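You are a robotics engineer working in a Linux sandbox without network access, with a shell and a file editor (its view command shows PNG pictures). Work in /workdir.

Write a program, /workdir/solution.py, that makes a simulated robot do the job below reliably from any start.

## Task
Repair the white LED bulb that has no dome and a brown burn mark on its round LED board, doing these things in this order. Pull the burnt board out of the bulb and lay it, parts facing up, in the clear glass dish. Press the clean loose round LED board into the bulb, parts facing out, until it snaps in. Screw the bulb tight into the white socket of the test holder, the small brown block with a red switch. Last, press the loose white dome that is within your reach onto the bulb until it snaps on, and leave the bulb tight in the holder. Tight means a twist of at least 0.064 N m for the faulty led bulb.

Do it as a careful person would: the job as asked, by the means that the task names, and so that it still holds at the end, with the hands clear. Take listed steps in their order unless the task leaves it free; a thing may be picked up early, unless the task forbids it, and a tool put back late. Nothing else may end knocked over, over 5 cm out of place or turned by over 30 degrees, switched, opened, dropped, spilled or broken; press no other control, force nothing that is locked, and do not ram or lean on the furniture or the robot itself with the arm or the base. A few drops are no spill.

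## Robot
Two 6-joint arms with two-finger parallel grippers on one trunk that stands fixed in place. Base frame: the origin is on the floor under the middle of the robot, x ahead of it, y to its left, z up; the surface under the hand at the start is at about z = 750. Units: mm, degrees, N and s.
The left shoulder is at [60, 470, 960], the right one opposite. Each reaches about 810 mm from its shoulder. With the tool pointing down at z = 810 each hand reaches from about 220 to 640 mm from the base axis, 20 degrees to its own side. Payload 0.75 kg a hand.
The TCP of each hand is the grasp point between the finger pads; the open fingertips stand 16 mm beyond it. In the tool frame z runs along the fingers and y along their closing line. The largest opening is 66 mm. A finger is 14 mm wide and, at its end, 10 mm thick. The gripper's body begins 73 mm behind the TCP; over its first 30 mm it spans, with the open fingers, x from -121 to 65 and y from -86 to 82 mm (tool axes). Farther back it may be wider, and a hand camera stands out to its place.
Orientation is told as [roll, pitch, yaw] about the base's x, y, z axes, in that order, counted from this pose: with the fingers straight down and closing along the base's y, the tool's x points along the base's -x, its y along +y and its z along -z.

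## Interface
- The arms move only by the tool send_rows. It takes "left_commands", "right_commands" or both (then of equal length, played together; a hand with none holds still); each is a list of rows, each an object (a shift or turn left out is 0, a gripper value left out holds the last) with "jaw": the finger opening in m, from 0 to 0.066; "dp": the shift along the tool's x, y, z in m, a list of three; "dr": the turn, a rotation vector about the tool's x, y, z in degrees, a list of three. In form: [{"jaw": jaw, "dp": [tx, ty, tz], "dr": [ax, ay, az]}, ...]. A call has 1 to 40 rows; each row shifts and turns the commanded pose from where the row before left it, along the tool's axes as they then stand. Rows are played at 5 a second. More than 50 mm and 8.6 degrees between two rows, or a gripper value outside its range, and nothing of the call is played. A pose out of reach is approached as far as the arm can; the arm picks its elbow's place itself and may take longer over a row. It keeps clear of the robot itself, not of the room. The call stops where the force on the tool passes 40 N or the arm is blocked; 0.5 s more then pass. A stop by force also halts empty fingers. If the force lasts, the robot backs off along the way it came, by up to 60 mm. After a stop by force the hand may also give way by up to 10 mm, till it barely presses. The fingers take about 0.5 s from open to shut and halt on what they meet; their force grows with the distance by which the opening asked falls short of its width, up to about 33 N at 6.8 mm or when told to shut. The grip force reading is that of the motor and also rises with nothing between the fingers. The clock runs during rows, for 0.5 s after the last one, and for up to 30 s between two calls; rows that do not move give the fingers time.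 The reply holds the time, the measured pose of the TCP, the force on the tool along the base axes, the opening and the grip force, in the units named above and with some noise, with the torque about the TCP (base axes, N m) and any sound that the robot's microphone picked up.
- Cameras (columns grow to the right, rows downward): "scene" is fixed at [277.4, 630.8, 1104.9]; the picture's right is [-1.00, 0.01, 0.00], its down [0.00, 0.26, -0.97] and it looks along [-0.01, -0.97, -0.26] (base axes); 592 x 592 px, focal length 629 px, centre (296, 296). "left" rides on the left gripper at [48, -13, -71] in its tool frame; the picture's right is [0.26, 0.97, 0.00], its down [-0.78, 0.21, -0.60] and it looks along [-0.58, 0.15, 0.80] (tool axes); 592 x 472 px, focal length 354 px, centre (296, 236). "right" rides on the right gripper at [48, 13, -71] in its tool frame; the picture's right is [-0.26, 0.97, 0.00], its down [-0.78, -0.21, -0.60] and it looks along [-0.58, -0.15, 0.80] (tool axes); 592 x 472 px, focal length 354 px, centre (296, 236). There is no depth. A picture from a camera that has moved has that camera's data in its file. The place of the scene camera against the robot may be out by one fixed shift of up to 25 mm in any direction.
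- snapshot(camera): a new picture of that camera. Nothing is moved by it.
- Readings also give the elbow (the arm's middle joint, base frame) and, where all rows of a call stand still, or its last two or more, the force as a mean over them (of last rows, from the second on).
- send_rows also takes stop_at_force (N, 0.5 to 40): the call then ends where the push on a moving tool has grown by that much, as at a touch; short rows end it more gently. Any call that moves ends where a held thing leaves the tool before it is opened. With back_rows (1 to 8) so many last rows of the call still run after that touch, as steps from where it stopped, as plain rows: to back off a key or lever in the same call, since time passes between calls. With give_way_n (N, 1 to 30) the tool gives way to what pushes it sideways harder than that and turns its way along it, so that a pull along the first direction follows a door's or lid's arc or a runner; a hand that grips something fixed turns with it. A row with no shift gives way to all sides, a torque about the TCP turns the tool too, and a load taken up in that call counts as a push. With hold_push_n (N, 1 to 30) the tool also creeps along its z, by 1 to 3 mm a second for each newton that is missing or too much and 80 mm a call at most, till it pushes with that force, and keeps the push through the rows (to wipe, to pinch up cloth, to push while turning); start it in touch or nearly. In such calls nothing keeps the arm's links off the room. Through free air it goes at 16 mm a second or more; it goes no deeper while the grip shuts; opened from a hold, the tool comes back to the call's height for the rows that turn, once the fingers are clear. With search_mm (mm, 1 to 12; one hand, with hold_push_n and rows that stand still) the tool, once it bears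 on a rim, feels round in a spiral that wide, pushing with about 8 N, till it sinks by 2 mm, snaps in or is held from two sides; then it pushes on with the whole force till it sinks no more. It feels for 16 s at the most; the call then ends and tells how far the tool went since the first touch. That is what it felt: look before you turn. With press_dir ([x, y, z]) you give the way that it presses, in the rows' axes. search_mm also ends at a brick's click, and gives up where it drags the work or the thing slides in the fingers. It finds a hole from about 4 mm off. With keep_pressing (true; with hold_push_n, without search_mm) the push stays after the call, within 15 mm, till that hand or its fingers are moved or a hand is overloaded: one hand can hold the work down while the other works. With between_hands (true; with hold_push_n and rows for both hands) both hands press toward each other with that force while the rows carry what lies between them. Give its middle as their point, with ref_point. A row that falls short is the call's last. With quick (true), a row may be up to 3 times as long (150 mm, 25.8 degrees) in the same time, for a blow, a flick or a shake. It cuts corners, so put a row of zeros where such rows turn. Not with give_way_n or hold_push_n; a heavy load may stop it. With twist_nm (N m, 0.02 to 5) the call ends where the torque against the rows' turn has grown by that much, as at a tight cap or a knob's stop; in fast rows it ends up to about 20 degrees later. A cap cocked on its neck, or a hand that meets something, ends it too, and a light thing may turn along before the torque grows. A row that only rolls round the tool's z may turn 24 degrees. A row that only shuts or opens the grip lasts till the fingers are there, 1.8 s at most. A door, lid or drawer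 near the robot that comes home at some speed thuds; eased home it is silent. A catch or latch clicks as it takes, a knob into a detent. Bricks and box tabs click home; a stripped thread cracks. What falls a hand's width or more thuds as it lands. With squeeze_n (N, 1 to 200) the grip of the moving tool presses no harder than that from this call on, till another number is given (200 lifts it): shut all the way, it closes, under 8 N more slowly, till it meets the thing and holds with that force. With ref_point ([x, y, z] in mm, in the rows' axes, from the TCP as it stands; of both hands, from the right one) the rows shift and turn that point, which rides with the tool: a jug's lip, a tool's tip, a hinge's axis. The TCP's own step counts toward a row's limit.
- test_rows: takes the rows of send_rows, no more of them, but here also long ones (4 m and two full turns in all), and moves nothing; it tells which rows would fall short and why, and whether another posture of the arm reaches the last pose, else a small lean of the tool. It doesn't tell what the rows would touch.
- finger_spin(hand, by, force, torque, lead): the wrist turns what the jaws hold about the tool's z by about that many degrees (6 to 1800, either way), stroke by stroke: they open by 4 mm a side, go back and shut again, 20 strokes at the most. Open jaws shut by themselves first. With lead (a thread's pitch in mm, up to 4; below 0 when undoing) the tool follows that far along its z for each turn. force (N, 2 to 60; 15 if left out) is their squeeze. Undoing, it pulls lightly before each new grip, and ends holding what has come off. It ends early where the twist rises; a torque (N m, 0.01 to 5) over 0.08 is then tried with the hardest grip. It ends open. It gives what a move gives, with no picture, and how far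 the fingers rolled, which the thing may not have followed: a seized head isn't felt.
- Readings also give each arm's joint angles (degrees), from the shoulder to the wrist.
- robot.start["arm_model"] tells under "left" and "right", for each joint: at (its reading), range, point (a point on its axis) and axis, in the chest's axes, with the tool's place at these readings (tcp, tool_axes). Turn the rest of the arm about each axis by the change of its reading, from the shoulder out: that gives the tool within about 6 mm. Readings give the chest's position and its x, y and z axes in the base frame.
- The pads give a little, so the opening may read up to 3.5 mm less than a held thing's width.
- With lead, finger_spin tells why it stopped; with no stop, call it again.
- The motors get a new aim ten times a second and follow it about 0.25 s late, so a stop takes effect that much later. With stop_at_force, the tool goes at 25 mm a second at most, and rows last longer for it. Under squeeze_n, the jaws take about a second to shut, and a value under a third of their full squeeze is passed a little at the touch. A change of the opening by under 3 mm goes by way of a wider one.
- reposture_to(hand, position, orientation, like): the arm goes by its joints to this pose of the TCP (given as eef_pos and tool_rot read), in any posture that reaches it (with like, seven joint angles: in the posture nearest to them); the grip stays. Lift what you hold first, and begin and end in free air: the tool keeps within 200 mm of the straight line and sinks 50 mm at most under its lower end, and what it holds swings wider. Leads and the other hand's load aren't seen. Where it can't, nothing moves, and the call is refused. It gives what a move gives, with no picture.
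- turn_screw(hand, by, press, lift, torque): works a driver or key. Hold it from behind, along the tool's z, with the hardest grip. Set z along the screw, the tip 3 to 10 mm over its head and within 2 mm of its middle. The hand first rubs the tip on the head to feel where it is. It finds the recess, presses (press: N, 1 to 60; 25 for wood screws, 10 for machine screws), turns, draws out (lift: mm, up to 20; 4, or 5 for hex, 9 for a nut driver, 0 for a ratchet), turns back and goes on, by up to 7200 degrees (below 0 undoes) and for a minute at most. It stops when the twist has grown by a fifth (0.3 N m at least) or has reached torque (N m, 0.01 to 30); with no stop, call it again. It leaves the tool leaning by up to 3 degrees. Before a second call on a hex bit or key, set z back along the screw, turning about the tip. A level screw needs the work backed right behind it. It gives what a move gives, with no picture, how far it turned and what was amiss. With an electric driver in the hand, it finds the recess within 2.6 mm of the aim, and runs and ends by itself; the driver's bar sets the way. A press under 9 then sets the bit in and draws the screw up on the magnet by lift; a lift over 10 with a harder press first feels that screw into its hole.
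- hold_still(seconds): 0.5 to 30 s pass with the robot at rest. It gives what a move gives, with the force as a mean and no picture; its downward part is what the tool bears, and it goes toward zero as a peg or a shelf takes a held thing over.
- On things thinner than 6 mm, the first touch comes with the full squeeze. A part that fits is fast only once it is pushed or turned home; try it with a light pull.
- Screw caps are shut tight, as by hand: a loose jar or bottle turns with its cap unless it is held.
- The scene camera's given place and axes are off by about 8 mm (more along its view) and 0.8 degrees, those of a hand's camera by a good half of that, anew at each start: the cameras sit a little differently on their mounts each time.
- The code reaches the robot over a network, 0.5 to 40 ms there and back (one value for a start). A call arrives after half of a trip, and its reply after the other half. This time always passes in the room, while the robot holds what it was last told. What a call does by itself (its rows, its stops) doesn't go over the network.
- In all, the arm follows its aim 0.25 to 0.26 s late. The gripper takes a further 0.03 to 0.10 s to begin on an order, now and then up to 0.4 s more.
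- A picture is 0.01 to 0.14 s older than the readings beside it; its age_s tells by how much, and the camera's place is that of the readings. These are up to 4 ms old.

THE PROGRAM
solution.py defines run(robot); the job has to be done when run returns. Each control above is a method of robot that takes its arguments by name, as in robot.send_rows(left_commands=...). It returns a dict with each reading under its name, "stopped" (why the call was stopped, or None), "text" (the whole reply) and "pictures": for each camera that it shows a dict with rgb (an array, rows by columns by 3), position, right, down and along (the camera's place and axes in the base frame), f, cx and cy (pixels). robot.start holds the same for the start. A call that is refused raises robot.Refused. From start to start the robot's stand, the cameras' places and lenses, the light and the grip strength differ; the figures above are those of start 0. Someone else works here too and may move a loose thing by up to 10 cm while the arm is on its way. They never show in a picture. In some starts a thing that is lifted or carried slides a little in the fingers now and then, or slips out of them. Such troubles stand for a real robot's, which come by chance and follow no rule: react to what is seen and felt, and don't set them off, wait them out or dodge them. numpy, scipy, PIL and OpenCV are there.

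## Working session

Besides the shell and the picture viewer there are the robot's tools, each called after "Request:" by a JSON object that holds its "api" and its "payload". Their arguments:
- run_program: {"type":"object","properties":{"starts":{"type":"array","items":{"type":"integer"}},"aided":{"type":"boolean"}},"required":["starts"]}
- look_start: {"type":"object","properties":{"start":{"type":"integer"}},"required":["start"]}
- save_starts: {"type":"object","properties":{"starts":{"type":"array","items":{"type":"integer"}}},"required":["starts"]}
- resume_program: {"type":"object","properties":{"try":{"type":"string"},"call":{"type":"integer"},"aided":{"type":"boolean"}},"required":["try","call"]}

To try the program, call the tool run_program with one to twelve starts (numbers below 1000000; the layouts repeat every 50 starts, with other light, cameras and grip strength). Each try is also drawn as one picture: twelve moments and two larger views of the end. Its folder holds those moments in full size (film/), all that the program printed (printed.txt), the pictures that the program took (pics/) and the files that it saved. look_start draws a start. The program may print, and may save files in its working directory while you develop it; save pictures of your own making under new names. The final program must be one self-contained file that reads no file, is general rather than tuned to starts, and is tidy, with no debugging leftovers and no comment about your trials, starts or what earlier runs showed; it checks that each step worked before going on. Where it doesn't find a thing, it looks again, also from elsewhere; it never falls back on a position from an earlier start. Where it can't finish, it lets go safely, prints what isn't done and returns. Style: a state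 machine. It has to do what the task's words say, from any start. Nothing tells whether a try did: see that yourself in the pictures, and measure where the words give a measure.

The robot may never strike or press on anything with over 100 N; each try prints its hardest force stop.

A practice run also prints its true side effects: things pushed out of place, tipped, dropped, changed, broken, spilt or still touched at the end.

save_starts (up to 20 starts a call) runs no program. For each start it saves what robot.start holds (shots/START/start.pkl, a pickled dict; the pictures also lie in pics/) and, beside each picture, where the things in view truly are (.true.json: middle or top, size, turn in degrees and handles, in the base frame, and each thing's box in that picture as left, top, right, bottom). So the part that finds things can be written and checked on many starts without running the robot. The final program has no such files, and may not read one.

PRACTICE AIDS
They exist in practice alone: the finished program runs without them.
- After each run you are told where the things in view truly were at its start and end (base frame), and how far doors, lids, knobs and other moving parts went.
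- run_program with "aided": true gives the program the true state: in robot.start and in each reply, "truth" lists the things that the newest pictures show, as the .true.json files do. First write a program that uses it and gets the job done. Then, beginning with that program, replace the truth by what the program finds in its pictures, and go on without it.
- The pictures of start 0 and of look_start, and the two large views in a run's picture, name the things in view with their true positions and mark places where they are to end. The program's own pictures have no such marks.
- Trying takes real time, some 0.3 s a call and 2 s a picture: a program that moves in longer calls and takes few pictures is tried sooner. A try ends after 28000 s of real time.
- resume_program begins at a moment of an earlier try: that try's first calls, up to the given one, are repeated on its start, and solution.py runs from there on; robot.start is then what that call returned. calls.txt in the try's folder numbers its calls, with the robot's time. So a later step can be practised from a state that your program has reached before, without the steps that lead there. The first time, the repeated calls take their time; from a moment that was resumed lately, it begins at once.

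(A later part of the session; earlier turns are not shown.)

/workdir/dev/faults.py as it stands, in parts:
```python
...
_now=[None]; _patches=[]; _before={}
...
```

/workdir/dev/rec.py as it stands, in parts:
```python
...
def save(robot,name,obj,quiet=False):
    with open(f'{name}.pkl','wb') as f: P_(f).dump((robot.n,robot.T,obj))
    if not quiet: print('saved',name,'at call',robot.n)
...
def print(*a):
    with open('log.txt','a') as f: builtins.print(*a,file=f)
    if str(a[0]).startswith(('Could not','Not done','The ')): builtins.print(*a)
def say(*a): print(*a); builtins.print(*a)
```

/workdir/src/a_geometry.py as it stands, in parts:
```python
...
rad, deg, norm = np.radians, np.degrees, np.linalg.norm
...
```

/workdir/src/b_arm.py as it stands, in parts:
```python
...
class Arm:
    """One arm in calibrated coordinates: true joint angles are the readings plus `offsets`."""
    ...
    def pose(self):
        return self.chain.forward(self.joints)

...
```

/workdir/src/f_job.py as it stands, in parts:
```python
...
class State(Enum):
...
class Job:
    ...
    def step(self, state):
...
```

View /workdir/v/m.png

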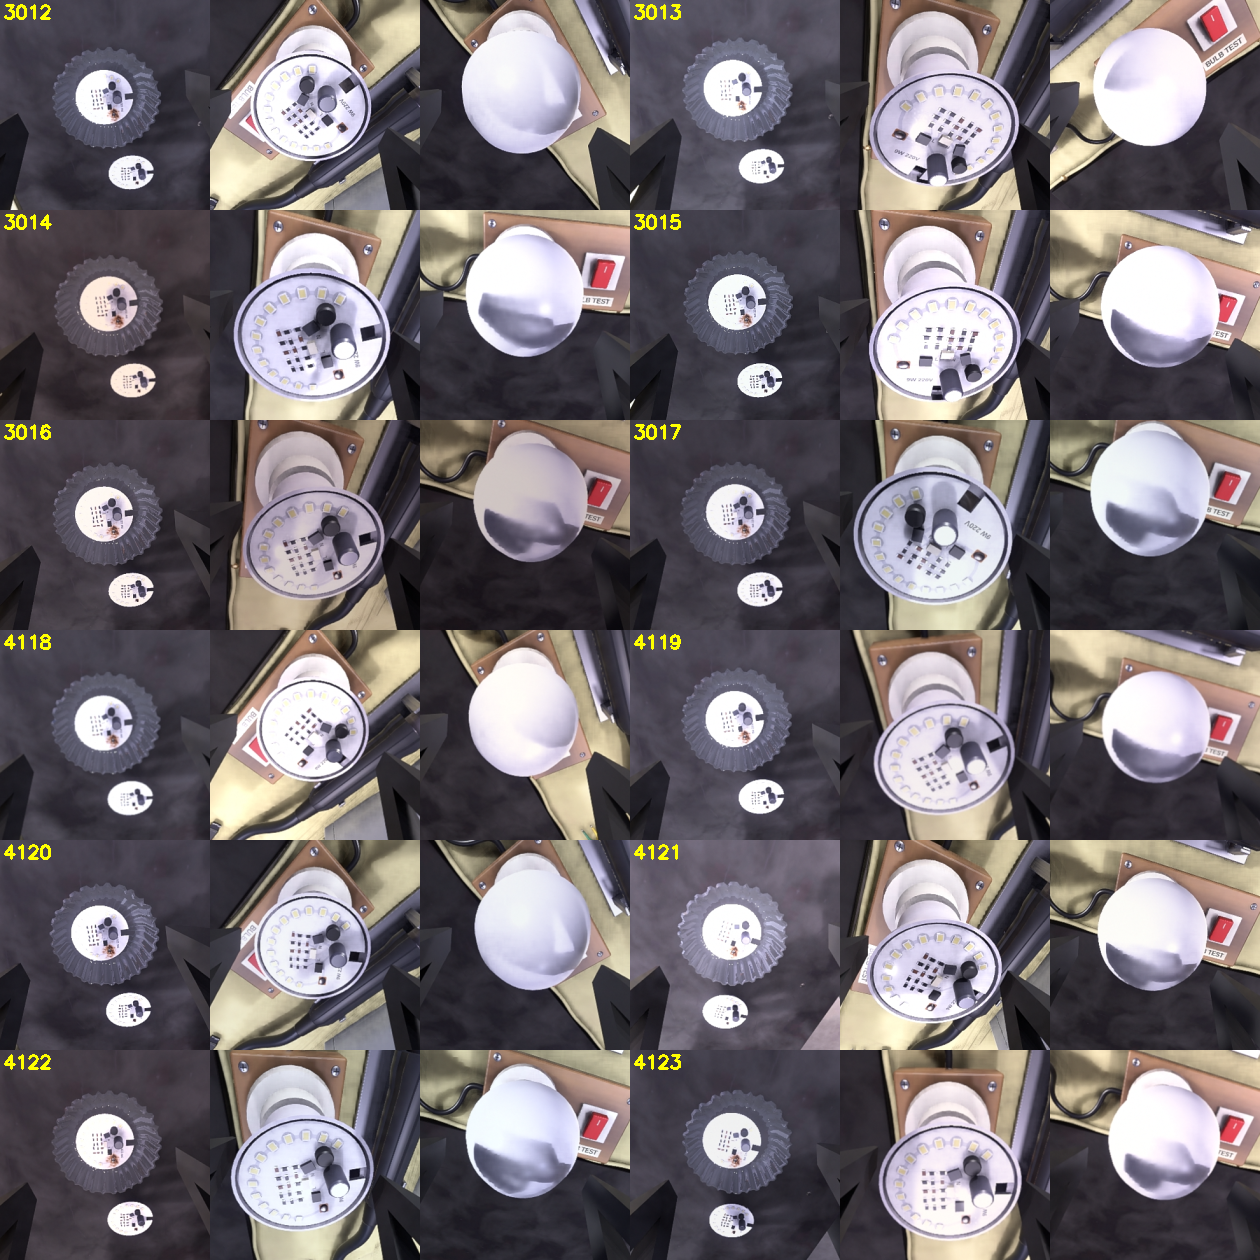

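Request:
{"api": "run_program", "payload": {"starts": [51730,62931,73482,84533,95634,106785,217836,328987,439088,540141,651224,762306], "aided": false}}

```text
start 51730: the program ran to its end; ended at 331 s after 336 calls; force stops 0; side effects: none; picture: runs/071_start51730/film.png
truly, at the start (base frame, mm): faulty led bulb middle [420.0, 0.0, 786.0], turned -90.0 degrees; faulty led board middle [420.0, 0.0, 827.0], turned -90.0 degrees; glass dish middle [420.0, -200.0, 763.0], turned -90.0 degrees; bulb test holder middle [597.0, 169.0, 775.0], turned -90.0 degrees; bulb diffuser middle [410.0, 120.0, 768.0], turned -90.0 degrees; bulb test switch middle [596.0, 136.0, 778.0], turned to -12.0 degrees (shut -12.0, open 12.0); bulb test holder cord middle [591.0, 279.0, 767.0]; new led board middle [400.0, -100.0, 757.0], turned -90.0 degrees; bulb test holder plug middle [615.0, 352.0, 781.0], turned 0.0 degrees; hot air wand middle [674.0, 210.0, 780.0], turned 90.0 degrees; green hook clip middle [589.0, -45.0, 753.0], turned 99.0 degrees; usb lead socket middle [627.0, -26.0, 754.0], turned 95.0 degrees; yellow hook clip middle [601.0, -43.0, 753.0], turned 96.0 degrees; black crocodile clip middle [573.0, -89.0, 754.0], turned 176.0 degrees; red hook clip middle [615.0, -54.0, 753.0], turned 103.0 degrees
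truly, at the end (base frame, mm): faulty led bulb middle [597.0, 200.0, 812.0], turned 114.0 degrees; faulty led board middle [423.0, -198.0, 761.0], turned -86.0 degrees; glass dish middle [420.0, -200.0, 763.0], turned -90.0 degrees; bulb test holder middle [597.0, 169.0, 775.0], turned -90.0 degrees; bulb diffuser middle [597.0, 200.0, 868.0], turned -90.0 degrees; bulb test holder plug middle [615.0, 352.0, 781.0], turned 0.0 degrees; bulb test holder cord middle [591.0, 279.0, 767.0]; driver chip middle [583.0, -520.0, 751.0], turned -50.0 degrees; red tester clip middle [634.0, -398.0, 755.0], turned -98.0 degrees; red probe lead middle [605.0, -538.0, 753.0]; black tester clip middle [646.0, -341.0, 755.0], turned -56.0 degrees; red probe plug middle [645.0, -426.0, 754.0], turned -98.0 degrees; black probe lead middle [646.0, -431.0, 754.0]
truly, parts that move: bulb test switch turns from -12 (shut) to 12 (open) degrees: -12 at the start, -12 to -12 on the way, -12 at the end

start 62931: the program ran to its end; ended at 314 s after 315 calls; force stops 0; side effects: none; picture: runs/071_start62931/film.png
truly, at the start (base frame, mm): faulty led bulb middle [320.0, 0.0, 786.0], turned -90.0 degrees; faulty led board middle [320.0, 0.0, 827.0], turned -90.0 degrees; glass dish middle [320.0, -200.0, 763.0], turned -90.0 degrees; bulb test holder middle [497.0, 169.0, 775.0], turned -90.0 degrees; new led board middle [300.0, -100.0, 757.0], turned -90.0 degrees; bulb diffuser middle [310.0, 120.0, 768.0], turned -90.0 degrees; black crocodile clip middle [473.0, -89.0, 754.0], turned 176.0 degrees; green hook clip middle [489.0, -45.0, 753.0], turned 99.0 degrees; yellow hook clip middle [501.0, -43.0, 753.0], turned 96.0 degrees; bulb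 test switch middle [496.0, 136.0, 778.0], turned to -12.0 degrees (shut -12.0, open 12.0); red hook clip middle [515.0, -54.0, 753.0], turned 103.0 degrees; usb lead socket middle [527.0, -26.0, 754.0], turned 95.0 degrees; red lead plug middle [537.0, -55.0, 754.0], turned 104.0 degrees; bulb test holder cord middle [491.0, 279.0, 767.0]; green hook clip lead middle [571.0, -200.0, 752.0]; yellow hook clip lead middle [575.0, -197.0, 752.0]
truly, at the end (base frame, mm): faulty led bulb middle [497.0, 200.0, 812.0], turned 170.0 degrees; faulty led board middle [322.0, -198.0, 761.0], turned -89.0 degrees; glass dish middle [320.0, -200.0, 763.0], turned -90.0 degrees; bulb test holder middle [497.0, 169.0, 775.0], turned -90.0 degrees; bulb diffuser middle [497.0, 200.0, 868.0], turned -91.0 degrees; bulb test holder cord middle [491.0, 279.0, 767.0]; driver chip middle [483.0, -520.0, 751.0], turned -50.0 degrees; red tester clip middle [534.0, -398.0, 755.0], turned -98.0 degrees; black tester clip middle [546.0, -341.0, 755.0], turned -56.0 degrees; red probe plug middle [545.0, -426.0, 754.0], turned -98.0 degrees; black probe lead middle [546.0, -431.0, 754.0]; red probe lead middle [505.0, -538.0, 753.0]; bulb test switch middle [496.0, 136.0, 778.0], turned to -12.0 degrees (shut -12.0, open 12.0); black probe plug middle [574.0, -353.0, 754.0], turned -56.0 degrees; hot air wand middle [574.0, 210.0, 780.0], turned 90.0 degrees; red test probe middle [544.0, -554.0, 755.0], turned 97.0 degrees
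truly, parts that move: bulb test switch turns from -12 (shut) to 12 (open) degrees: -12 at the start, -12 to -12 on the way, -12 at the end

start 73482: the program ran to its end; ended at 327 s after 331 calls; force stops 0; side effects: none; picture: runs/071_start73482/film.png
truly, at the start (base frame, mm): faulty led bulb middle [420.0, 50.0, 786.0], turned -90.0 degrees; faulty led board middle [420.0, 50.0, 827.0], turned -90.0 degrees; glass dish middle [420.0, -150.0, 763.0], turned -90.0 degrees; bulb test holder middle [597.0, 220.0, 775.0], turned -90.0 degrees; new led board middle [400.0, -50.0, 757.0], turned -90.0 degrees; black crocodile clip middle [573.0, -39.0, 754.0], turned 176.0 degrees; bulb diffuser middle [410.0, 170.0, 768.0], turned -90.0 degrees; green hook clip middle [589.0, 5.0, 753.0], turned 99.0 degrees; yellow hook clip middle [601.0, 7.0, 753.0], turned 96.0 degrees; red hook clip middle [615.0, -4.0, 753.0], turned 103.0 degrees; usb lead socket middle [627.0, 24.0, 754.0], turned 95.0 degrees; red lead plug middle [637.0, -5.0, 754.0], turned 104.0 degrees; green hook clip lead middle [671.0, -150.0, 752.0]; yellow hook clip lead middle [675.0, -147.0, 752.0]; red hook clip lead middle [684.0, -149.0, 752.0]; black crocodile clip lead middle [691.0, -133.0, 753.0]
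truly, at the end (base frame, mm): faulty led bulb middle [597.0, 250.0, 812.0], turned 97.0 degrees; faulty led board middle [422.0, -149.0, 761.0], turned -88.0 degrees; glass dish middle [420.0, -150.0, 763.0], turned -90.0 degrees; bulb test holder middle [597.0, 220.0, 775.0], turned -90.0 degrees; bulb diffuser middle [597.0, 250.0, 868.0], turned -90.0 degrees; bulb test holder cord middle [591.0, 329.0, 767.0]; bulb test holder plug middle [615.0, 402.0, 781.0], turned 0.0 degrees; driver chip middle [583.0, -470.0, 751.0], turned -50.0 degrees; red probe lead middle [605.0, -488.0, 753.0]; red tester clip middle [634.0, -348.0, 755.0], turned -98.0 degrees; bulb test switch middle [596.0, 186.0, 778.0], turned to -12.0 degrees (shut -12.0, open 12.0); black probe lead middle [646.0, -381.0, 754.0]; red probe plug middle [645.0, -376.0, 754.0], turned -98.0 degrees; tweezers middle [579.0, -578.0, 755.0], turned 76.0 degrees; tweezer leaf middle [581.0, -591.0, 754.0], turned to -0.0 degrees (shut 0.0, open 4.0); black tester clip middle [646.0, -290.0, 755.0], turned -56.0 degrees
truly, parts that move: bulb test switch turns from -12 (shut) to 12 (open) degrees: -12 at the start, -12 to -12 on the way, -12 at the end; tweezer leaf turns from 0 (shut) to 4 (open) degrees: -0 at the start, -0 to -0 on the way, -0 at the end

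start 84533: the program ran to its end; ended at 329 s after 334 calls; force stops 0; side effects: none; picture: runs/071_start84533/film.png
truly, at the start (base frame, mm): faulty led bulb middle [370.0, 50.0, 786.0], turned -90.0 degrees; faulty led board middle [370.0, 50.0, 827.0], turned -90.0 degrees; glass dish middle [370.0, -150.0, 763.0], turned -90.0 degrees; bulb test holder middle [547.0, 219.0, 775.0], turned -90.0 degrees; bulb diffuser middle [360.0, 170.0, 768.0], turned -90.0 degrees; bulb test switch middle [546.0, 186.0, 778.0], turned to -12.0 degrees (shut -12.0, open 12.0); new led board middle [350.0, -50.0, 757.0], turned -90.0 degrees; bulb test holder cord middle [541.0, 329.0, 767.0]; hot air wand middle [624.0, 260.0, 780.0], turned 90.0 degrees; bulb test holder plug middle [565.0, 402.0, 781.0], turned 0.0 degrees; green hook clip middle [539.0, 5.0, 753.0], turned 99.0 degrees; usb lead socket middle [577.0, 24.0, 754.0], turned 95.0 degrees; yellow hook clip middle [551.0, 7.0, 753.0], turned 96.0 degrees; black crocodile clip middle [523.0, -39.0, 754.0], turned 176.0 degrees; red hook clip middle [565.0, -4.0, 753.0], turned 103.0 degrees; red lead plug middle [587.0, -5.0, 754.0], turned 104.0 degrees
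truly, at the end (base frame, mm): faulty led bulb middle [547.0, 250.0, 812.0], turned 115.0 degrees; faulty led board middle [371.0, -148.0, 761.0], turned -85.0 degrees; glass dish middle [370.0, -150.0, 763.0], turned -90.0 degrees; bulb test holder middle [547.0, 219.0, 775.0], turned -90.0 degrees; bulb diffuser middle [547.0, 250.0, 868.0], turned -90.0 degrees; bulb test holder cord middle [541.0, 329.0, 767.0]; bulb test holder plug middle [565.0, 402.0, 781.0], turned 0.0 degrees; driver chip middle [533.0, -470.0, 751.0], turned -50.0 degrees; red probe lead middle [555.0, -488.0, 753.0]; bulb test switch middle [546.0, 186.0, 778.0], turned to -12.0 degrees (shut -12.0, open 12.0); red tester clip middle [584.0, -348.0, 755.0], turned -98.0 degrees; black probe lead middle [596.0, -381.0, 754.0]; red probe plug middle [595.0, -376.0, 754.0], turned -98.0 degrees; tweezers middle [529.0, -578.0, 755.0], turned 76.0 degrees; tweezer leaf middle [531.0, -591.0, 754.0], turned to -0.0 degrees (shut 0.0, open 4.0); black tester clip middle [596.0, -291.0, 755.0], turned -56.0 degrees
truly, parts that move: bulb test switch turns from -12 (shut) to 12 (open) degrees: -12 at the start, -12 to -12 on the way, -12 at the end; white cupboard door turns from 0 (shut) to 100 (open) degrees: 0 at the start, 0 to 0 on the way, 0 at the end; tweezer leaf turns from 0 (shut) to 4 (open) degrees: -0 at the start, -0 to -0 on the way, -0 at the end

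start 95634: the program ran to its end; ended at 318 s after 336 calls; force stops 0; side effects: none; picture: runs/071_start95634/film.png
truly, at the start (base frame, mm): faulty led bulb middle [370.0, 0.0, 786.0], turned -90.0 degrees; faulty led board middle [370.0, 0.0, 827.0], turned -90.0 degrees; glass dish middle [370.0, -200.0, 763.0], turned -90.0 degrees; bulb test holder middle [547.0, 170.0, 775.0], turned -90.0 degrees; new led board middle [350.0, -100.0, 757.0], turned -90.0 degrees; bulb diffuser middle [360.0, 120.0, 768.0], turned -90.0 degrees; black crocodile clip middle [523.0, -89.0, 754.0], turned 176.0 degrees; green hook clip middle [539.0, -45.0, 753.0], turned 99.0 degrees; yellow hook clip middle [551.0, -43.0, 753.0], turned 96.0 degrees; red hook clip middle [565.0, -54.0, 753.0], turned 103.0 degrees; usb lead socket middle [577.0, -26.0, 754.0], turned 95.0 degrees; red lead plug middle [587.0, -55.0, 754.0], turned 104.0 degrees; green hook clip lead middle [621.0, -200.0, 752.0]; yellow hook clip lead middle [625.0, -197.0, 752.0]; red hook clip lead middle [634.0, -199.0, 752.0]; black crocodile clip lead middle [641.0, -183.0, 753.0]
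truly, at the end (base frame, mm): faulty led bulb middle [547.0, 200.0, 812.0], turned 117.0 degrees; faulty led board middle [371.0, -198.0, 761.0], turned -79.0 degrees; glass dish middle [370.0, -200.0, 763.0], turned -90.0 degrees; bulb test holder middle [547.0, 170.0, 775.0], turned -90.0 degrees; bulb diffuser middle [547.0, 200.0, 868.0], turned -90.0 degrees; bulb test holder cord middle [541.0, 279.0, 767.0]; driver chip middle [533.0, -520.0, 751.0], turned -50.0 degrees; red tester clip middle [584.0, -398.0, 755.0], turned -98.0 degrees; black tester clip middle [596.0, -340.0, 755.0], turned -56.0 degrees; red probe lead middle [555.0, -538.0, 753.0]; red probe plug middle [595.0, -426.0, 754.0], turned -98.0 degrees; black probe lead middle [596.0, -431.0, 754.0]; bulb test switch middle [546.0, 136.0, 778.0], turned to -12.0 degrees (shut -12.0, open 12.0); black probe plug middle [624.0, -352.0, 754.0], turned -56.0 degrees; tweezers middle [529.0, -628.0, 755.0], turned 76.0 degrees; tweezer leaf middle [531.0, -641.0, 754.0], turned to -0.0 degrees (shut 0.0, open 4.0)
truly, parts that move: bulb test switch turns from -12 (shut) to 12 (open) degrees: -12 at the start, -12 to -12 on the way, -12 at the end; tweezer leaf turns from 0 (shut) to 4 (open) degrees: -0 at the start, -0 to -0 on the way, -0 at the end

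start 106785: the program ran to its end; ended at 341 s after 360 calls; force stops 0; side effects: none; picture: runs/071_start106785/film.png
truly, at the start (base frame, mm): faulty led bulb middle [320.0, 0.0, 786.0], turned -90.0 degrees; faulty led board middle [320.0, 0.0, 827.0], turned -90.0 degrees; glass dish middle [320.0, -200.0, 763.0], turned -90.0 degrees; bulb test holder middle [497.0, 170.0, 775.0], turned -90.0 degrees; bulb diffuser middle [310.0, 120.0, 768.0], turned -90.0 degrees; new led board middle [300.0, -100.0, 757.0], turned -90.0 degrees; bulb test switch middle [496.0, 136.0, 778.0], turned to -12.0 degrees (shut -12.0, open 12.0); black crocodile clip middle [473.0, -89.0, 754.0], turned 176.0 degrees; green hook clip middle [489.0, -45.0, 753.0], turned 99.0 degrees; yellow hook clip middle [501.0, -43.0, 753.0], turned 96.0 degrees; red hook clip middle [515.0, -54.0, 753.0], turned 103.0 degrees; bulb test holder cord middle [491.0, 279.0, 767.0]; red lead plug middle [537.0, -55.0, 754.0], turned 104.0 degrees; usb lead socket middle [527.0, -26.0, 754.0], turned 95.0 degrees; hot air wand middle [574.0, 210.0, 780.0], turned 90.0 degrees; bulb test holder plug middle [515.0, 352.0, 781.0], turned 0.0 degrees
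truly, at the end (base frame, mm): faulty led bulb middle [497.0, 200.0, 812.0], turned 158.0 degrees; faulty led board middle [322.0, -198.0, 761.0], turned -89.0 degrees; glass dish middle [320.0, -200.0, 763.0], turned -90.0 degrees; bulb test holder middle [497.0, 170.0, 775.0], turned -90.0 degrees; bulb diffuser middle [497.0, 200.0, 868.0], turned -90.0 degrees; bulb test holder cord middle [491.0, 279.0, 767.0]; driver chip middle [483.0, -520.0, 751.0], turned -50.0 degrees; red tester clip middle [534.0, -398.0, 755.0], turned -98.0 degrees; black tester clip middle [546.0, -340.0, 755.0], turned -56.0 degrees; red probe plug middle [545.0, -426.0, 754.0], turned -98.0 degrees; black probe lead middle [546.0, -431.0, 754.0]; red probe lead middle [505.0, -538.0, 753.0]; bulb test switch middle [496.0, 136.0, 778.0], turned to -12.0 degrees (shut -12.0, open 12.0); black probe plug middle [574.0, -352.0, 754.0], turned -56.0 degrees; hot air wand middle [574.0, 210.0, 780.0], turned 90.0 degrees; red test probe middle [544.0, -554.0, 755.0], turned 97.0 degrees
truly, parts that move: bulb test switch turns from -12 (shut) to 12 (open) degrees: -12 at the start, -12 to -12 on the way, -12 at the end

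start 217836: the program ran to its end; ended at 340 s after 345 calls; force stops 0; side effects: none; picture: runs/071_start217836/film.png
truly, at the start (base frame, mm): faulty led bulb middle [420.0, 50.0, 786.0], turned -90.0 degrees; faulty led board middle [420.0, 50.0, 827.0], turned -90.0 degrees; glass dish middle [420.0, -150.0, 763.0], turned -90.0 degrees; bulb test holder middle [597.0, 220.0, 775.0], turned -90.0 degrees; new led board middle [400.0, -50.0, 757.0], turned -90.0 degrees; bulb diffuser middle [410.0, 170.0, 768.0], turned -90.0 degrees; bulb test switch middle [596.0, 186.0, 778.0], turned to -12.0 degrees (shut -12.0, open 12.0); black crocodile clip middle [573.0, -39.0, 754.0], turned 176.0 degrees; bulb test holder cord middle [591.0, 329.0, 767.0]; green hook clip middle [589.0, 5.0, 753.0], turned 99.0 degrees; yellow hook clip middle [601.0, 7.0, 753.0], turned 96.0 degrees; red hook clip middle [615.0, -4.0, 753.0], turned 103.0 degrees; bulb test holder plug middle [615.0, 402.0, 781.0], turned 0.0 degrees; hot air wand middle [674.0, 260.0, 780.0], turned 90.0 degrees; red lead plug middle [637.0, -5.0, 754.0], turned 104.0 degrees; green hook clip lead middle [671.0, -150.0, 752.0]
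truly, at the end (base frame, mm): faulty led bulb middle [597.0, 250.0, 812.0], turned 111.0 degrees; faulty led board middle [423.0, -148.0, 761.0], turned -88.0 degrees; glass dish middle [420.0, -150.0, 763.0], turned -90.0 degrees; bulb test holder middle [597.0, 220.0, 775.0], turned -90.0 degrees; bulb diffuser middle [597.0, 250.0, 868.0], turned -90.0 degrees; bulb test holder cord middle [591.0, 329.0, 767.0]; driver chip middle [583.0, -470.0, 751.0], turned -50.0 degrees; red probe lead middle [605.0, -488.0, 753.0]; bulb test switch middle [596.0, 186.0, 778.0], turned to -12.0 degrees (shut -12.0, open 12.0); red tester clip middle [634.0, -348.0, 755.0], turned -98.0 degrees; tweezers middle [579.0, -578.0, 755.0], turned 76.0 degrees; tweezer leaf middle [581.0, -591.0, 754.0], turned to -0.0 degrees (shut 0.0, open 4.0); black probe lead middle [646.0, -381.0, 754.0]; red probe plug middle [645.0, -376.0, 754.0], turned -98.0 degrees
truly, parts that move: bulb test switch turns from -12 (shut) to 12 (open) degrees: -12 at the start, -12 to -12 on the way, -12 at the end; tweezer leaf turns from 0 (shut) to 4 (open) degrees: -0 at the start, -0 to -0 on the way, -0 at the end; white cupboard door turns from 0 (shut) to 100 (open) degrees: 0 at the start, 0 to 0 on the way, 0 at the end

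start 328987: the program ran to its end; ended at 366 s after 391 calls; force stops 0; side effects: none; picture: runs/071_start328987/film.png
truly, at the start (base frame, mm): faulty led bulb middle [370.0, 50.0, 786.0], turned -90.0 degrees; faulty led board middle [370.0, 50.0, 827.0], turned -90.0 degrees; glass dish middle [370.0, -150.0, 763.0], turned -90.0 degrees; bulb test holder middle [547.0, 219.0, 775.0], turned -90.0 degrees; bulb diffuser middle [360.0, 170.0, 768.0], turned -90.0 degrees; new led board middle [350.0, -50.0, 757.0], turned -90.0 degrees; bulb test switch middle [546.0, 186.0, 778.0], turned to -12.0 degrees (shut -12.0, open 12.0); bulb test holder cord middle [541.0, 329.0, 767.0]; black crocodile clip middle [523.0, -39.0, 754.0], turned 176.0 degrees; green hook clip middle [539.0, 5.0, 753.0], turned 99.0 degrees; yellow hook clip middle [551.0, 7.0, 753.0], turned 96.0 degrees; usb lead socket middle [577.0, 24.0, 754.0], turned 95.0 degrees; hot air wand middle [624.0, 260.0, 780.0], turned 90.0 degrees; red hook clip middle [565.0, -4.0, 753.0], turned 103.0 degrees; red lead plug middle [587.0, -5.0, 754.0], turned 104.0 degrees; bulb test holder plug middle [565.0, 402.0, 781.0], turned 0.0 degrees
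truly, at the end (base frame, mm): faulty led bulb middle [547.0, 250.0, 812.0], turned 115.0 degrees; faulty led board middle [372.0, -148.0, 761.0], turned -85.0 degrees; glass dish middle [370.0, -150.0, 763.0], turned -90.0 degrees; bulb test holder middle [547.0, 219.0, 775.0], turned -90.0 degrees; bulb diffuser middle [547.0, 250.0, 868.0], turned -90.0 degrees; bulb test holder cord middle [541.0, 329.0, 767.0]; bulb test holder plug middle [565.0, 402.0, 781.0], turned 0.0 degrees; driver chip middle [533.0, -470.0, 751.0], turned -50.0 degrees; red probe lead middle [555.0, -488.0, 753.0]; bulb test switch middle [546.0, 186.0, 778.0], turned to -12.0 degrees (shut -12.0, open 12.0); red tester clip middle [584.0, -348.0, 755.0], turned -98.0 degrees; black probe lead middle [596.0, -381.0, 754.0]; red probe plug middle [595.0, -376.0, 754.0], turned -98.0 degrees; tweezers middle [529.0, -578.0, 755.0], turned 76.0 degrees; tweezer leaf middle [531.0, -591.0, 754.0], turned to -0.0 degrees (shut 0.0, open 4.0); black tester clip middle [596.0, -291.0, 755.0], turned -56.0 degrees
truly, parts that move: bulb test switch turns from -12 (shut) to 12 (open) degrees: -12 at the start, -12 to -12 on the way, -12 at the end; tweezer leaf turns from 0 (shut) to 4 (open) degrees: -0 at the start, -0 to -0 on the way, -0 at the end

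start 439088: the program ran to its end; ended at 322 s after 319 calls; force stops 0; side effects: none; picture: runs/071_start439088/film.png
truly, at the start (base frame, mm): faulty led bulb middle [370.0, 0.0, 786.0], turned -90.0 degrees; faulty led board middle [370.0, 0.0, 827.0], turned -90.0 degrees; glass dish middle [370.0, -200.0, 763.0], turned -90.0 degrees; bulb test holder middle [547.0, 169.0, 775.0], turned -90.0 degrees; new led board middle [350.0, -100.0, 757.0], turned -90.0 degrees; black crocodile clip middle [523.0, -89.0, 754.0], turned 176.0 degrees; green hook clip middle [539.0, -45.0, 753.0], turned 99.0 degrees; yellow hook clip middle [551.0, -43.0, 753.0], turned 96.0 degrees; red hook clip middle [565.0, -54.0, 753.0], turned 103.0 degrees; bulb diffuser middle [360.0, 120.0, 768.0], turned -90.0 degrees; red lead plug middle [587.0, -55.0, 754.0], turned 104.0 degrees; usb lead socket middle [577.0, -26.0, 754.0], turned 95.0 degrees; green hook clip lead middle [621.0, -200.0, 752.0]; yellow hook clip lead middle [625.0, -197.0, 752.0]; red hook clip lead middle [634.0, -200.0, 752.0]; black crocodile clip lead middle [641.0, -183.0, 753.0]
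truly, at the end (base frame, mm): faulty led bulb middle [547.0, 200.0, 812.0], turned 146.0 degrees; faulty led board middle [371.0, -198.0, 761.0], turned -89.0 degrees; glass dish middle [370.0, -200.0, 763.0], turned -90.0 degrees; bulb test holder middle [547.0, 169.0, 775.0], turned -90.0 degrees; bulb diffuser middle [547.0, 200.0, 868.0], turned -69.0 degrees; bulb test holder cord middle [541.0, 279.0, 767.0]; driver chip middle [533.0, -520.0, 751.0], turned -50.0 degrees; red tester clip middle [584.0, -398.0, 755.0], turned -98.0 degrees; black tester clip middle [596.0, -341.0, 755.0], turned -56.0 degrees; red probe lead middle [555.0, -538.0, 753.0]; red probe plug middle [595.0, -426.0, 754.0], turned -98.0 degrees; black probe lead middle [596.0, -431.0, 754.0]; black probe plug middle [624.0, -353.0, 754.0], turned -56.0 degrees; bulb test switch middle [546.0, 136.0, 778.0], turned to -12.0 degrees (shut -12.0, open 12.0); tweezers middle [529.0, -628.0, 755.0], turned 76.0 degrees; red test probe middle [594.0, -554.0, 755.0], turned 97.0 degrees
truly, parts that move: bulb test switch turns from -12 (shut) to 12 (open) degrees: -12 at the start, -12 to -12 on the way, -12 at the end; white cupboard door turns from 0 (shut) to 100 (open) degrees: 0 at the start, 0 to 0 on the way, 0 at the end

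start 540141: the program ran to its end; ended at 328 s after 341 calls; force stops 0; side effects: none; picture: runs/071_start540141/film.png
truly, at the start (base frame, mm): faulty led bulb middle [370.0, 50.0, 786.0], turned -90.0 degrees; faulty led board middle [370.0, 50.0, 827.0], turned -90.0 degrees; glass dish middle [370.0, -150.0, 763.0], turned -90.0 degrees; bulb test holder middle [547.0, 220.0, 775.0], turned -90.0 degrees; bulb diffuser middle [360.0, 170.0, 768.0], turned -90.0 degrees; bulb test switch middle [546.0, 186.0, 778.0], turned to -12.0 degrees (shut -12.0, open 12.0); new led board middle [350.0, -50.0, 757.0], turned -90.0 degrees; green hook clip middle [539.0, 5.0, 753.0], turned 99.0 degrees; bulb test holder cord middle [541.0, 329.0, 767.0]; yellow hook clip middle [551.0, 7.0, 753.0], turned 96.0 degrees; black crocodile clip middle [523.0, -39.0, 754.0], turned 176.0 degrees; usb lead socket middle [577.0, 24.0, 754.0], turned 95.0 degrees; red hook clip middle [565.0, -4.0, 753.0], turned 103.0 degrees; hot air wand middle [624.0, 260.0, 780.0], turned 90.0 degrees; red lead plug middle [587.0, -5.0, 754.0], turned 104.0 degrees; bulb test holder plug middle [565.0, 402.0, 781.0], turned 0.0 degrees
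truly, at the end (base frame, mm): faulty led bulb middle [547.0, 250.0, 812.0], turned 111.0 degrees; faulty led board middle [372.0, -148.0, 761.0], turned -90.0 degrees; glass dish middle [370.0, -150.0, 763.0], turned -90.0 degrees; bulb test holder middle [547.0, 220.0, 775.0], turned -90.0 degrees; bulb diffuser middle [547.0, 250.0, 868.0], turned -88.0 degrees; bulb test holder cord middle [541.0, 329.0, 767.0]; driver chip middle [533.0, -470.0, 751.0], turned -50.0 degrees; red probe lead middle [555.0, -488.0, 753.0]; bulb test switch middle [546.0, 186.0, 778.0], turned to -12.0 degrees (shut -12.0, open 12.0); red tester clip middle [584.0, -348.0, 755.0], turned -98.0 degrees; black probe lead middle [596.0, -381.0, 754.0]; red probe plug middle [595.0, -376.0, 754.0], turned -98.0 degrees; tweezers middle [529.0, -578.0, 755.0], turned 76.0 degrees; tweezer leaf middle [531.0, -591.0, 754.0], turned to -0.0 degrees (shut 0.0, open 4.0); black tester clip middle [596.0, -290.0, 755.0], turned -56.0 degrees; red test probe middle [594.0, -504.0, 755.0], turned 97.0 degrees
truly, parts that move: bulb test switch turns from -12 (shut) to 12 (open) degrees: -12 at the start, -12 to -12 on the way, -12 at the end; white cupboard door turns from 0 (shut) to 100 (open) degrees: 0 at the start, 0 to 0 on the way, 0 at the end; tweezer leaf turns from 0 (shut) to 4 (open) degrees: -0 at the start, -0 to -0 on the way, -0 at the end

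start 651224: the program ran to its end; ended at 345 s after 351 calls; force stops 0; side effects: none; picture: runs/071_start651224/film.png
truly, at the start (base frame, mm): faulty led bulb middle [320.0, -50.0, 786.0], turned -90.0 degrees; faulty led board middle [320.0, -50.0, 827.0], turned -90.0 degrees; glass dish middle [320.0, -250.0, 763.0], turned -90.0 degrees; bulb test holder middle [497.0, 119.0, 775.0], turned -90.0 degrees; bulb diffuser middle [310.0, 70.0, 768.0], turned -90.0 degrees; bulb test switch middle [496.0, 86.0, 778.0], turned to -12.0 degrees (shut -12.0, open 12.0); bulb test holder cord middle [491.0, 229.0, 767.0]; hot air wand middle [574.0, 160.0, 780.0], turned 90.0 degrees; bulb test holder plug middle [515.0, 302.0, 781.0], turned 0.0 degrees; new led board middle [300.0, -150.0, 757.0], turned -90.0 degrees; green hook clip middle [489.0, -95.0, 753.0], turned 99.0 degrees; usb lead socket middle [527.0, -76.0, 754.0], turned 95.0 degrees; yellow hook clip middle [501.0, -93.0, 753.0], turned 96.0 degrees; black crocodile clip middle [473.0, -139.0, 754.0], turned 176.0 degrees; red hook clip middle [515.0, -104.0, 753.0], turned 103.0 degrees; red lead plug middle [537.0, -105.0, 754.0], turned 104.0 degrees
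truly, at the end (base frame, mm): faulty led bulb middle [497.0, 150.0, 812.0], turned 171.0 degrees; faulty led board middle [323.0, -248.0, 761.0], turned -89.0 degrees; glass dish middle [320.0, -250.0, 763.0], turned -90.0 degrees; bulb test holder middle [497.0, 119.0, 775.0], turned -90.0 degrees; bulb diffuser middle [497.0, 150.0, 868.0], turned -90.0 degrees; bulb test holder cord middle [491.0, 229.0, 767.0]; red tester clip middle [534.0, -448.0, 755.0], turned -98.0 degrees; black tester clip middle [546.0, -391.0, 755.0], turned -56.0 degrees; driver chip middle [483.0, -570.0, 751.0], turned -50.0 degrees; red probe plug middle [545.0, -476.0, 754.0], turned -98.0 degrees; black probe lead middle [546.0, -481.0, 754.0]; black probe plug middle [574.0, -403.0, 754.0], turned -56.0 degrees; red probe lead middle [505.0, -588.0, 753.0]; black crocodile clip middle [473.0, -139.0, 754.0], turned 176.0 degrees; green hook clip lead middle [571.0, -250.0, 752.0]; yellow hook clip lead middle [575.0, -247.0, 752.0]
truly, parts that move: bulb test switch turns from -12 (shut) to 12 (open) degrees: -12 at the start, -12 to -12 on the way, -12 at the end; white cupboard door turns from 0 (shut) to 100 (open) degrees: 0 at the start, 0 to 0 on the way, 0 at the end
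Could not take hold of the bulb: the left hand has no free way to its goal.

start 762306: the program ran to its end; ended at 350 s after 339 calls; force stops 0; side effects: none; picture: runs/071_start762306/film.png
truly, at the start (base frame, mm): faulty led bulb middle [320.0, -50.0, 786.0], turned -90.0 degrees; faulty led board middle [320.0, -50.0, 827.0], turned -90.0 degrees; glass dish middle [320.0, -250.0, 763.0], turned -90.0 degrees; bulb test holder middle [497.0, 119.0, 775.0], turned -90.0 degrees; new led board middle [300.0, -150.0, 757.0], turned -90.0 degrees; bulb diffuser middle [310.0, 70.0, 768.0], turned -90.0 degrees; black crocodile clip middle [473.0, -139.0, 754.0], turned 176.0 degrees; green hook clip middle [489.0, -95.0, 753.0], turned 99.0 degrees; bulb test switch middle [496.0, 86.0, 778.0], turned to -12.0 degrees (shut -12.0, open 12.0); yellow hook clip middle [501.0, -93.0, 753.0], turned 96.0 degrees; red hook clip middle [515.0, -104.0, 753.0], turned 103.0 degrees; red lead plug middle [537.0, -105.0, 754.0], turned 104.0 degrees; usb lead socket middle [527.0, -76.0, 754.0], turned 95.0 degrees; green hook clip lead middle [571.0, -250.0, 752.0]; yellow hook clip lead middle [575.0, -247.0, 752.0]; red hook clip lead middle [584.0, -250.0, 752.0]
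truly, at the end (base frame, mm): faulty led bulb middle [497.0, 150.0, 812.0], turned 163.0 degrees; faulty led board middle [323.0, -249.0, 761.0], turned -85.0 degrees; glass dish middle [320.0, -250.0, 763.0], turned -90.0 degrees; bulb test holder middle [497.0, 119.0, 775.0], turned -90.0 degrees; bulb test holder plug middle [515.0, 302.0, 781.0], turned 0.0 degrees; bulb diffuser middle [497.0, 150.0, 868.0], turned -70.0 degrees; bulb test holder cord middle [491.0, 229.0, 767.0]; red tester clip middle [534.0, -448.0, 755.0], turned -98.0 degrees; black tester clip middle [546.0, -391.0, 755.0], turned -56.0 degrees; driver chip middle [483.0, -570.0, 751.0], turned -50.0 degrees; red probe plug middle [545.0, -476.0, 754.0], turned -98.0 degrees; black probe lead middle [546.0, -481.0, 754.0]; black probe plug middle [574.0, -403.0, 754.0], turned -56.0 degrees; red probe lead middle [505.0, -588.0, 753.0]; black crocodile clip middle [473.0, -139.0, 754.0], turned 176.0 degrees; green hook clip lead middle [571.0, -250.0, 752.0]
truly, parts that move: bulb test switch turns from -12 (shut) to 12 (open) degrees: -12 at the start, -12 to -12 on the way, -12 at the end
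Could not take hold of the bulb: the left hand has no free way to its goal.
```

```bash
cd /workdir && for s in 651224 762306; do echo $s; sed -n 68,105p runs/071_start$s/calls.txt | tr '\n' ';'; echo; done; echo; sed -n 68,100p runs/070_start3012/calls.txt | tr '\n' ';'; echo; cat mk.sh; ls dev; cat dev/x1.py; ls -d runs/067*; diff <(sed -n 100,150p src_v4/e_space.py) <(sed -n 100,150p src/e_space.py)
```

```text
651224
68 67.2 s send_rows;69 67.3 s snapshot;70 69.4 s reposture_to;71 70.8 s reposture_to;72 72.2 s reposture_to;73 72.9 s send_rows;74 72.9 s snapshot;75 75.8 s reposture_to;76 77.9 s reposture_to;77 78.6 s send_rows;78 80.4 s send_rows;79 81.8 s reposture_to;80 83.1 s reposture_to;81 83.9 s send_rows;82 86.1 s reposture_to;83 88.2 s reposture_to;84 89.1 s reposture_to;85 90.5 s reposture_to;86 91.9 s reposture_to;87 92.7 s send_rows;88 92.7 s snapshot;89 94.2 s reposture_to;90 96.3 s reposture_to;91 97.3 s reposture_to;92 99.4 s reposture_to;93 100.5 s send_rows;94 101.3 s send_rows;95 102.0 s send_rows;96 102.0 s snapshot;97 103.6 s send_rows;98 104.3 s send_rows;99 105.1 s send_rows;100 105.1 s snapshot;101 106.8 s send_rows;102 107.5 s send_rows;103 108.2 s send_rows;104 108.3 s snapshot;105 109.0 s send_rows;
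762306
68 69.6 s send_rows;69 69.6 s snapshot;70 71.7 s reposture_to;71 73.2 s reposture_to;72 74.5 s reposture_to;73 75.3 s send_rows;74 75.3 s snapshot;75 77.9 s reposture_to;76 80.1 s reposture_to;77 80.9 s send_rows;78 82.6 s send_rows;79 84.0 s reposture_to;80 85.4 s reposture_to;81 86.2 s send_rows;82 88.4 s reposture_to;83 90.5 s reposture_to;84 91.4 s reposture_to;85 93.0 s reposture_to;86 94.4 s reposture_to;87 95.1 s send_rows;88 95.2 s snapshot;89 96.6 s reposture_to;90 98.8 s reposture_to;91 99.8 s reposture_to;92 102.0 s reposture_to;93 103.1 s send_rows;94 103.9 s send_rows;95 104.6 s send_rows;96 104.7 s snapshot;97 106.2 s send_rows;98 107.0 s send_rows;99 107.7 s send_rows;100 107.8 s snapshot;101 109.0 s send_rows;102 109.7 s send_rows;103 110.5 s send_rows;104 110.5 s snapshot;105 111.3 s send_rows;

68 69.3 s send_rows;69 69.4 s snapshot;70 71.4 s reposture_to;71 72.9 s reposture_to;72 74.3 s reposture_to;73 75.1 s send_rows;74 75.1 s snapshot;75 76.5 s reposture_to;76 78.6 s reposture_to;77 80.8 s reposture_to;78 81.9 s reposture_to;79 83.0 s send_rows;80 83.9 s send_rows;81 84.7 s send_rows;82 85.4 s send_rows;83 85.5 s snapshot;84 87.0 s send_rows;85 87.8 s send_rows;86 88.5 s send_rows;87 88.5 s snapshot;88 90.2 s send_rows;89 91.0 s send_rows;90 91.7 s send_rows;91 91.8 s snapshot;92 92.5 s send_rows;93 92.6 s snapshot;94 94.0 s send_rows;95 94.8 s send_rows;96 95.6 s send_rows;97 96.3 s send_rows;98 97.1 s send_rows;99 97.8 s send_rows;100 99.0 s send_rows;
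#!/bin/bash
echo "$1 $2" > /workdir/dev/resume.txt
(cat /workdir/src/[a-f]_*.py | sed 's/^\( *\)#D /\1/' | sed 's/^def run(robot):/def final_run(robot):/'; cat /workdir/dev/rec.py /workdir/dev/hooks.py /workdir/dev/faults.py /workdir/dev/main.py $3) > /workdir/solution.py
python3 -m pyflakes /workdir/solution.py 2>/dev/null || python3 -m py_compile /workdir/solution.py
[ -n "$1" ] && grep -h "== $2 " /workdir/runs/$1*/log.txt /workdir/runs/$1*/printed.txt 2>/dev/null
true
base.py
base2.py
common.py
e1.py
e10.py
e11.py
e12.py
e13.py
e14.py
e15.py
e16.py
e17.py
e18.py
e19.py
e2.py
e3.py
e4.py
e5.py
e6.py
e7.py
e8.py
e9.py
faults.py
faults.txt
hooks.py
main.py
off.py
rec.py
resume.txt
x1.py
def experiment(job, robot):
    left = job.left
    for a in (job.left,job.right): a.command=a.read_pose()
    job.places[BULB]=job.places[BULB]
    end=rad([-35.2,56.3,80.6,101.3,-70.9,-46.3])
    left.aim=lambda q,b: q-left.offsets
    for d in (0,-5,-10):
        job.space.clearance(left,left.chain.forward(end+left.offsets+rad([0,d,0,0,0,0])),66); say(d,np.array(_gl[0]))
    job.space.travel(left,left.chain.forward(end+left.offsets)); say(deg(left.read_joints()))
runs/067_start1000
runs/067_start1001
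runs/067_start1002
runs/067_start1003
runs/067_start1004
runs/067_start1005
runs/067_start2006
runs/067_start2007
runs/067_start2008
runs/067_start2009
runs/067_start2010
runs/067_start2011
7,12c7,9
<     def travel(self, arm, goal):
<         """Take a hand through free air to a pose by its joints, raising the arm on the way as far as needed."""
<         start, end = arm.joints, arm.solve(goal)
<         if end is None:
<             raise Trouble(f"the {arm.hand} hand cannot reach its goal")
<         best, best_lack = None, TRAVEL_GAP - 4
---
>     def route(self, arm, end, barred):
>         """Joint angles to stop at on the way to `end`, raising the arm as far as needed."""
>         start, best, best_lack = arm.joints, None, TRAVEL_GAP - 4
15c12
<             if all(within_limits(q - arm.offsets) for q in stops):
---
>             if all(within_limits(q - arm.offsets) and all(norm(q - bar) > rad(2) for bar in barred) for q in stops):
24,25c21,35
<         for q in best:
<             arm.swing(q)
---
>         #D print('  route', arm.hand, [deg(q - end)[1:3].round() for q in best], round(best_lack, 1))
>         return best
> 
>     def travel(self, arm, goal):
>         """Take a hand through free air to a pose by its joints; by another route if the robot refuses a stop."""
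>         end, barred = arm.solve(goal), []
>         while end is not None and len(barred) < len(LIFTS):
>             try:
>                 for stop in self.route(arm, end, barred):
>                     arm.swing(stop)
>                 return
>             except Refused:
>                 #D say('refused', deg(stop))
>                 barred.append(stop)
>         raise NoRoom(f"the {arm.hand} hand cannot reach its goal")
```

```bash
cd /workdir && cat dev/main.py dev/hooks.py | cut -c1-220; grep -h -B3 -A6 -i "refused" runs/067_start2008/log.txt runs/067_start2008/printed.txt | cut -c1-400 | head -40
```

```text
import traceback
experiment=None
_T0=Trouble.__init__
def run(robot):
    robot=Recorder(robot)
    res=open('/workdir/dev/resume.txt').read().split()
    if res:
        job,state=restore(robot,res[0],res[1]); state=State[state]; job.rig.readings=robot.start
    else: job,state=Job(robot),State.CALIBRATE
    seen=Counter()
    try:
      if experiment: return experiment(job,robot)
      setup_faults(job)
      while state is not State.DONE:
        _now[0]=state
        if state.name in _before: _before.pop(state.name)()
        seen[state]+=1; name=state.name+(str(seen[state]) if seen[state]>1 else '')
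        print(f"== {name} call {robot.n} t={job.rig.readings['clock']}")
        sv=job.survey
        if state.name not in('FIND_PARTS',): job.survey=[]
        save(robot,name,(job,state.name),quiet=True); job.survey=sv
        state=job.step(state)
    finally:
        say('sounds',*[s[7:] for s in job.rig.sounds],'| again:',*[f'{k.name}x{v}' for k,v in seen.items() if v>1 or k.name[:3] in('RES','MOV','GIV')]); dump_looks(); pickle.dump(_moves,open('moves.pkl','wb'))
def _hook(cls,name,after):
    f=getattr(cls,name)
    def g(self,*a,**k):
        r=f(self,*a,**k); after(self,r,*a,**k); return r
    setattr(cls,name,g)
def _desc(P): 
    z=-P.R[:,2]; return f"{P.p} side {deg(bearing(P.R[:,0])):.0f} lean {deg(np.arccos(z[2])):.0f}>{deg(bearing(z)):.0f}"
import builtins
_gl=[0]
def min(*a,**k):
    if len(a)==1 and isinstance(a[0],list): _gl[0]=a[0]
    return builtins.min(*a,**k)
def _chosen(s,r,arm,o,w,t=(),oa=None):
    g=[(s.clearance(arm,p,w,t,oa),int(np.argmin(_gl[0])),i) for i,p in enumerate(r)]; g=builtins.min(g)
    print('  choose',arm.hand,_desc(r[0]),'gap %.0f term %d pose %d'%g,'q',deg(arm.solve(r[0])).round())
_hook(Space,'choose',_chosen)
_cl=Job.check_load
def _check(s,arm):
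    b=s.loads[arm][1]; r=_cl(s,arm); d=b.inverse()@r
    print('  load',d.p,deg(turn_vector(d.R)),'w',arm.width,'sup',round(_last[0],2))
    if norm(d.p)>3.5 or deg(norm(turn_vector(d.R)))>4: say('slid',s.loads[arm][0].name,d.p,deg(turn_vector(d.R)).round())
    return r
Job.check_load=_check
_last=[0]; _tr=track
def track(*a):
    r=_tr(*a); _last[0]=r[1]; return r
_st=Arm.descend
def _settle(s,goal,*a,**k):
    n=s.rig.robot.n; _st(s,goal,*a,**k); n=s.rig.robot.n-n
    print('  descend',s.hand,n,goal.place(FINGERTIP)-s.pose.place(FINGERTIP),'elbow',round(deg(s.joints[2])),'bias',(100*deg(s.bias)).round())
Arm.descend=_settle
_al=Arm.look
_views=[]
def _look(s,*a,**k):
    v=_al(s,*a,**k); _views.append((s.rig.robot.n,v,dict(s.rig.robot.T))); return v
Arm.look=_look
def dump_looks():
    pickle.dump([dict(n=n,T=T,f=v.f,centre=v.centre,camera=(v.camera.p,v.camera.R),mount=(v.arm.mount.p,v.arm.mount.R),hand=v.arm.hand,joints=v.joints,width=v.width,cover=v.cover) for n,v,T in _views],open('looks.pkl','w
_moves=[]
_ac=Arm.call
def _call(s,control,**k):
    b=s.read_joints(); t=s.rig.readings['clock']
    try: _ac(s,control,**k)
    finally:
        if control=='reposture_to': c=Pose(np.array(k['position']),Rotation.from_euler('xyz',k['orientation'],degrees=True).as_matrix()@TOOL_DOWN)
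        else: c=s.command
        a=s.read_joints(); _moves.append((s.rig.robot.n,s.hand,control,len(k.get(s.hand+'_commands',[])),b,s.chain.inverse(c,a),a,s.rig.readings['clock']-t,s.reading('ft_force'),s.reading('moment')))
Arm.call=_call
== HOLD_BULB call 70 t=72.1
  choose right [327.  -23.7 880.4] side -70 lean 26>-70 gap 64 term 7 pose 1 q [ 51.  41.  75.  28.  53. -74.]
  choose left [319.8   5.8 791.8] side 60 lean 66>60 gap 13 term 8 pose 1 q [-41.  62.  77.  98. -65. -45.]
Could not take hold of the bulb: reposture_to was refused: it found no way there; nothing moved.
== RECOVER call 77 t=79.1
== HOLD_BULB2 call 83 t=87.2
  choose right [326.8 -25.  881.4] side -70 lean 26>-70 gap 64 term 7 pose 1 q [ 51.  41.  76.  28.  53. -74.]
  choose left [319.8   5.8 791.8] side 60 lean 66>60 gap 13 term 8 pose 1 q [-41.  62.  77.  98. -65. -45.]
  descend left 2 [ 0.9 -0.1  1.3] elbow 80 bias [  3.  -8.   3. -55. -21.  19.]
  descend left 1 [-0.4  0.6 -0.8] elbow 77 bias [-11.  -7.  21. -39.   3.  11.]
--
Could not take hold of the bulb: reposture_to was refused: it found no way there; nothing moved.
sounds pop snap snap | again: HOLD_BULBx2
```

```bash
cd /workdir && cat > dev/x2.py <<'EOF'
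_sw=Arm.swing
def _swing(s,q):
    b=s.joints
    try: _sw(s,q)
    except Refused as e:
        say('REFUSED',s.hand,'from',deg(b).round(),'at',deg(s.joints).round(),'to',deg(q).round(),str(e)); raise
    if _now[0] is State.HOLD_BULB: say('swing',s.hand,deg(b).round(),'to',deg(q).round(),s.pose.p.round())
Arm.swing=_swing
def experiment(job, robot):
    state=State.CALIBRATE
    while state in (State.CALIBRATE,State.FIND_PARTS,State.FIND_SOCKET,State.HOLD_BULB,State.RECOVER):
        _now[0]=state
        sv=job.survey
        if state.name not in('FIND_PARTS',): job.survey=[]
        print(f"== {state.name} call {robot.n}")
        if state is State.HOLD_BULB and not job.visits[state]: save(robot,state.name,(job,state.name),quiet=True)
        job.survey=sv
        state=job.step(state)
EOF
./mk.sh "" "" dev/x2.py; cat dev/resume.txt; grep -n "def say" -A4 dev/*.py | head
```

```text
 
dev/rec.py:36:def say(*a): print(*a); builtins.print(*a)
```

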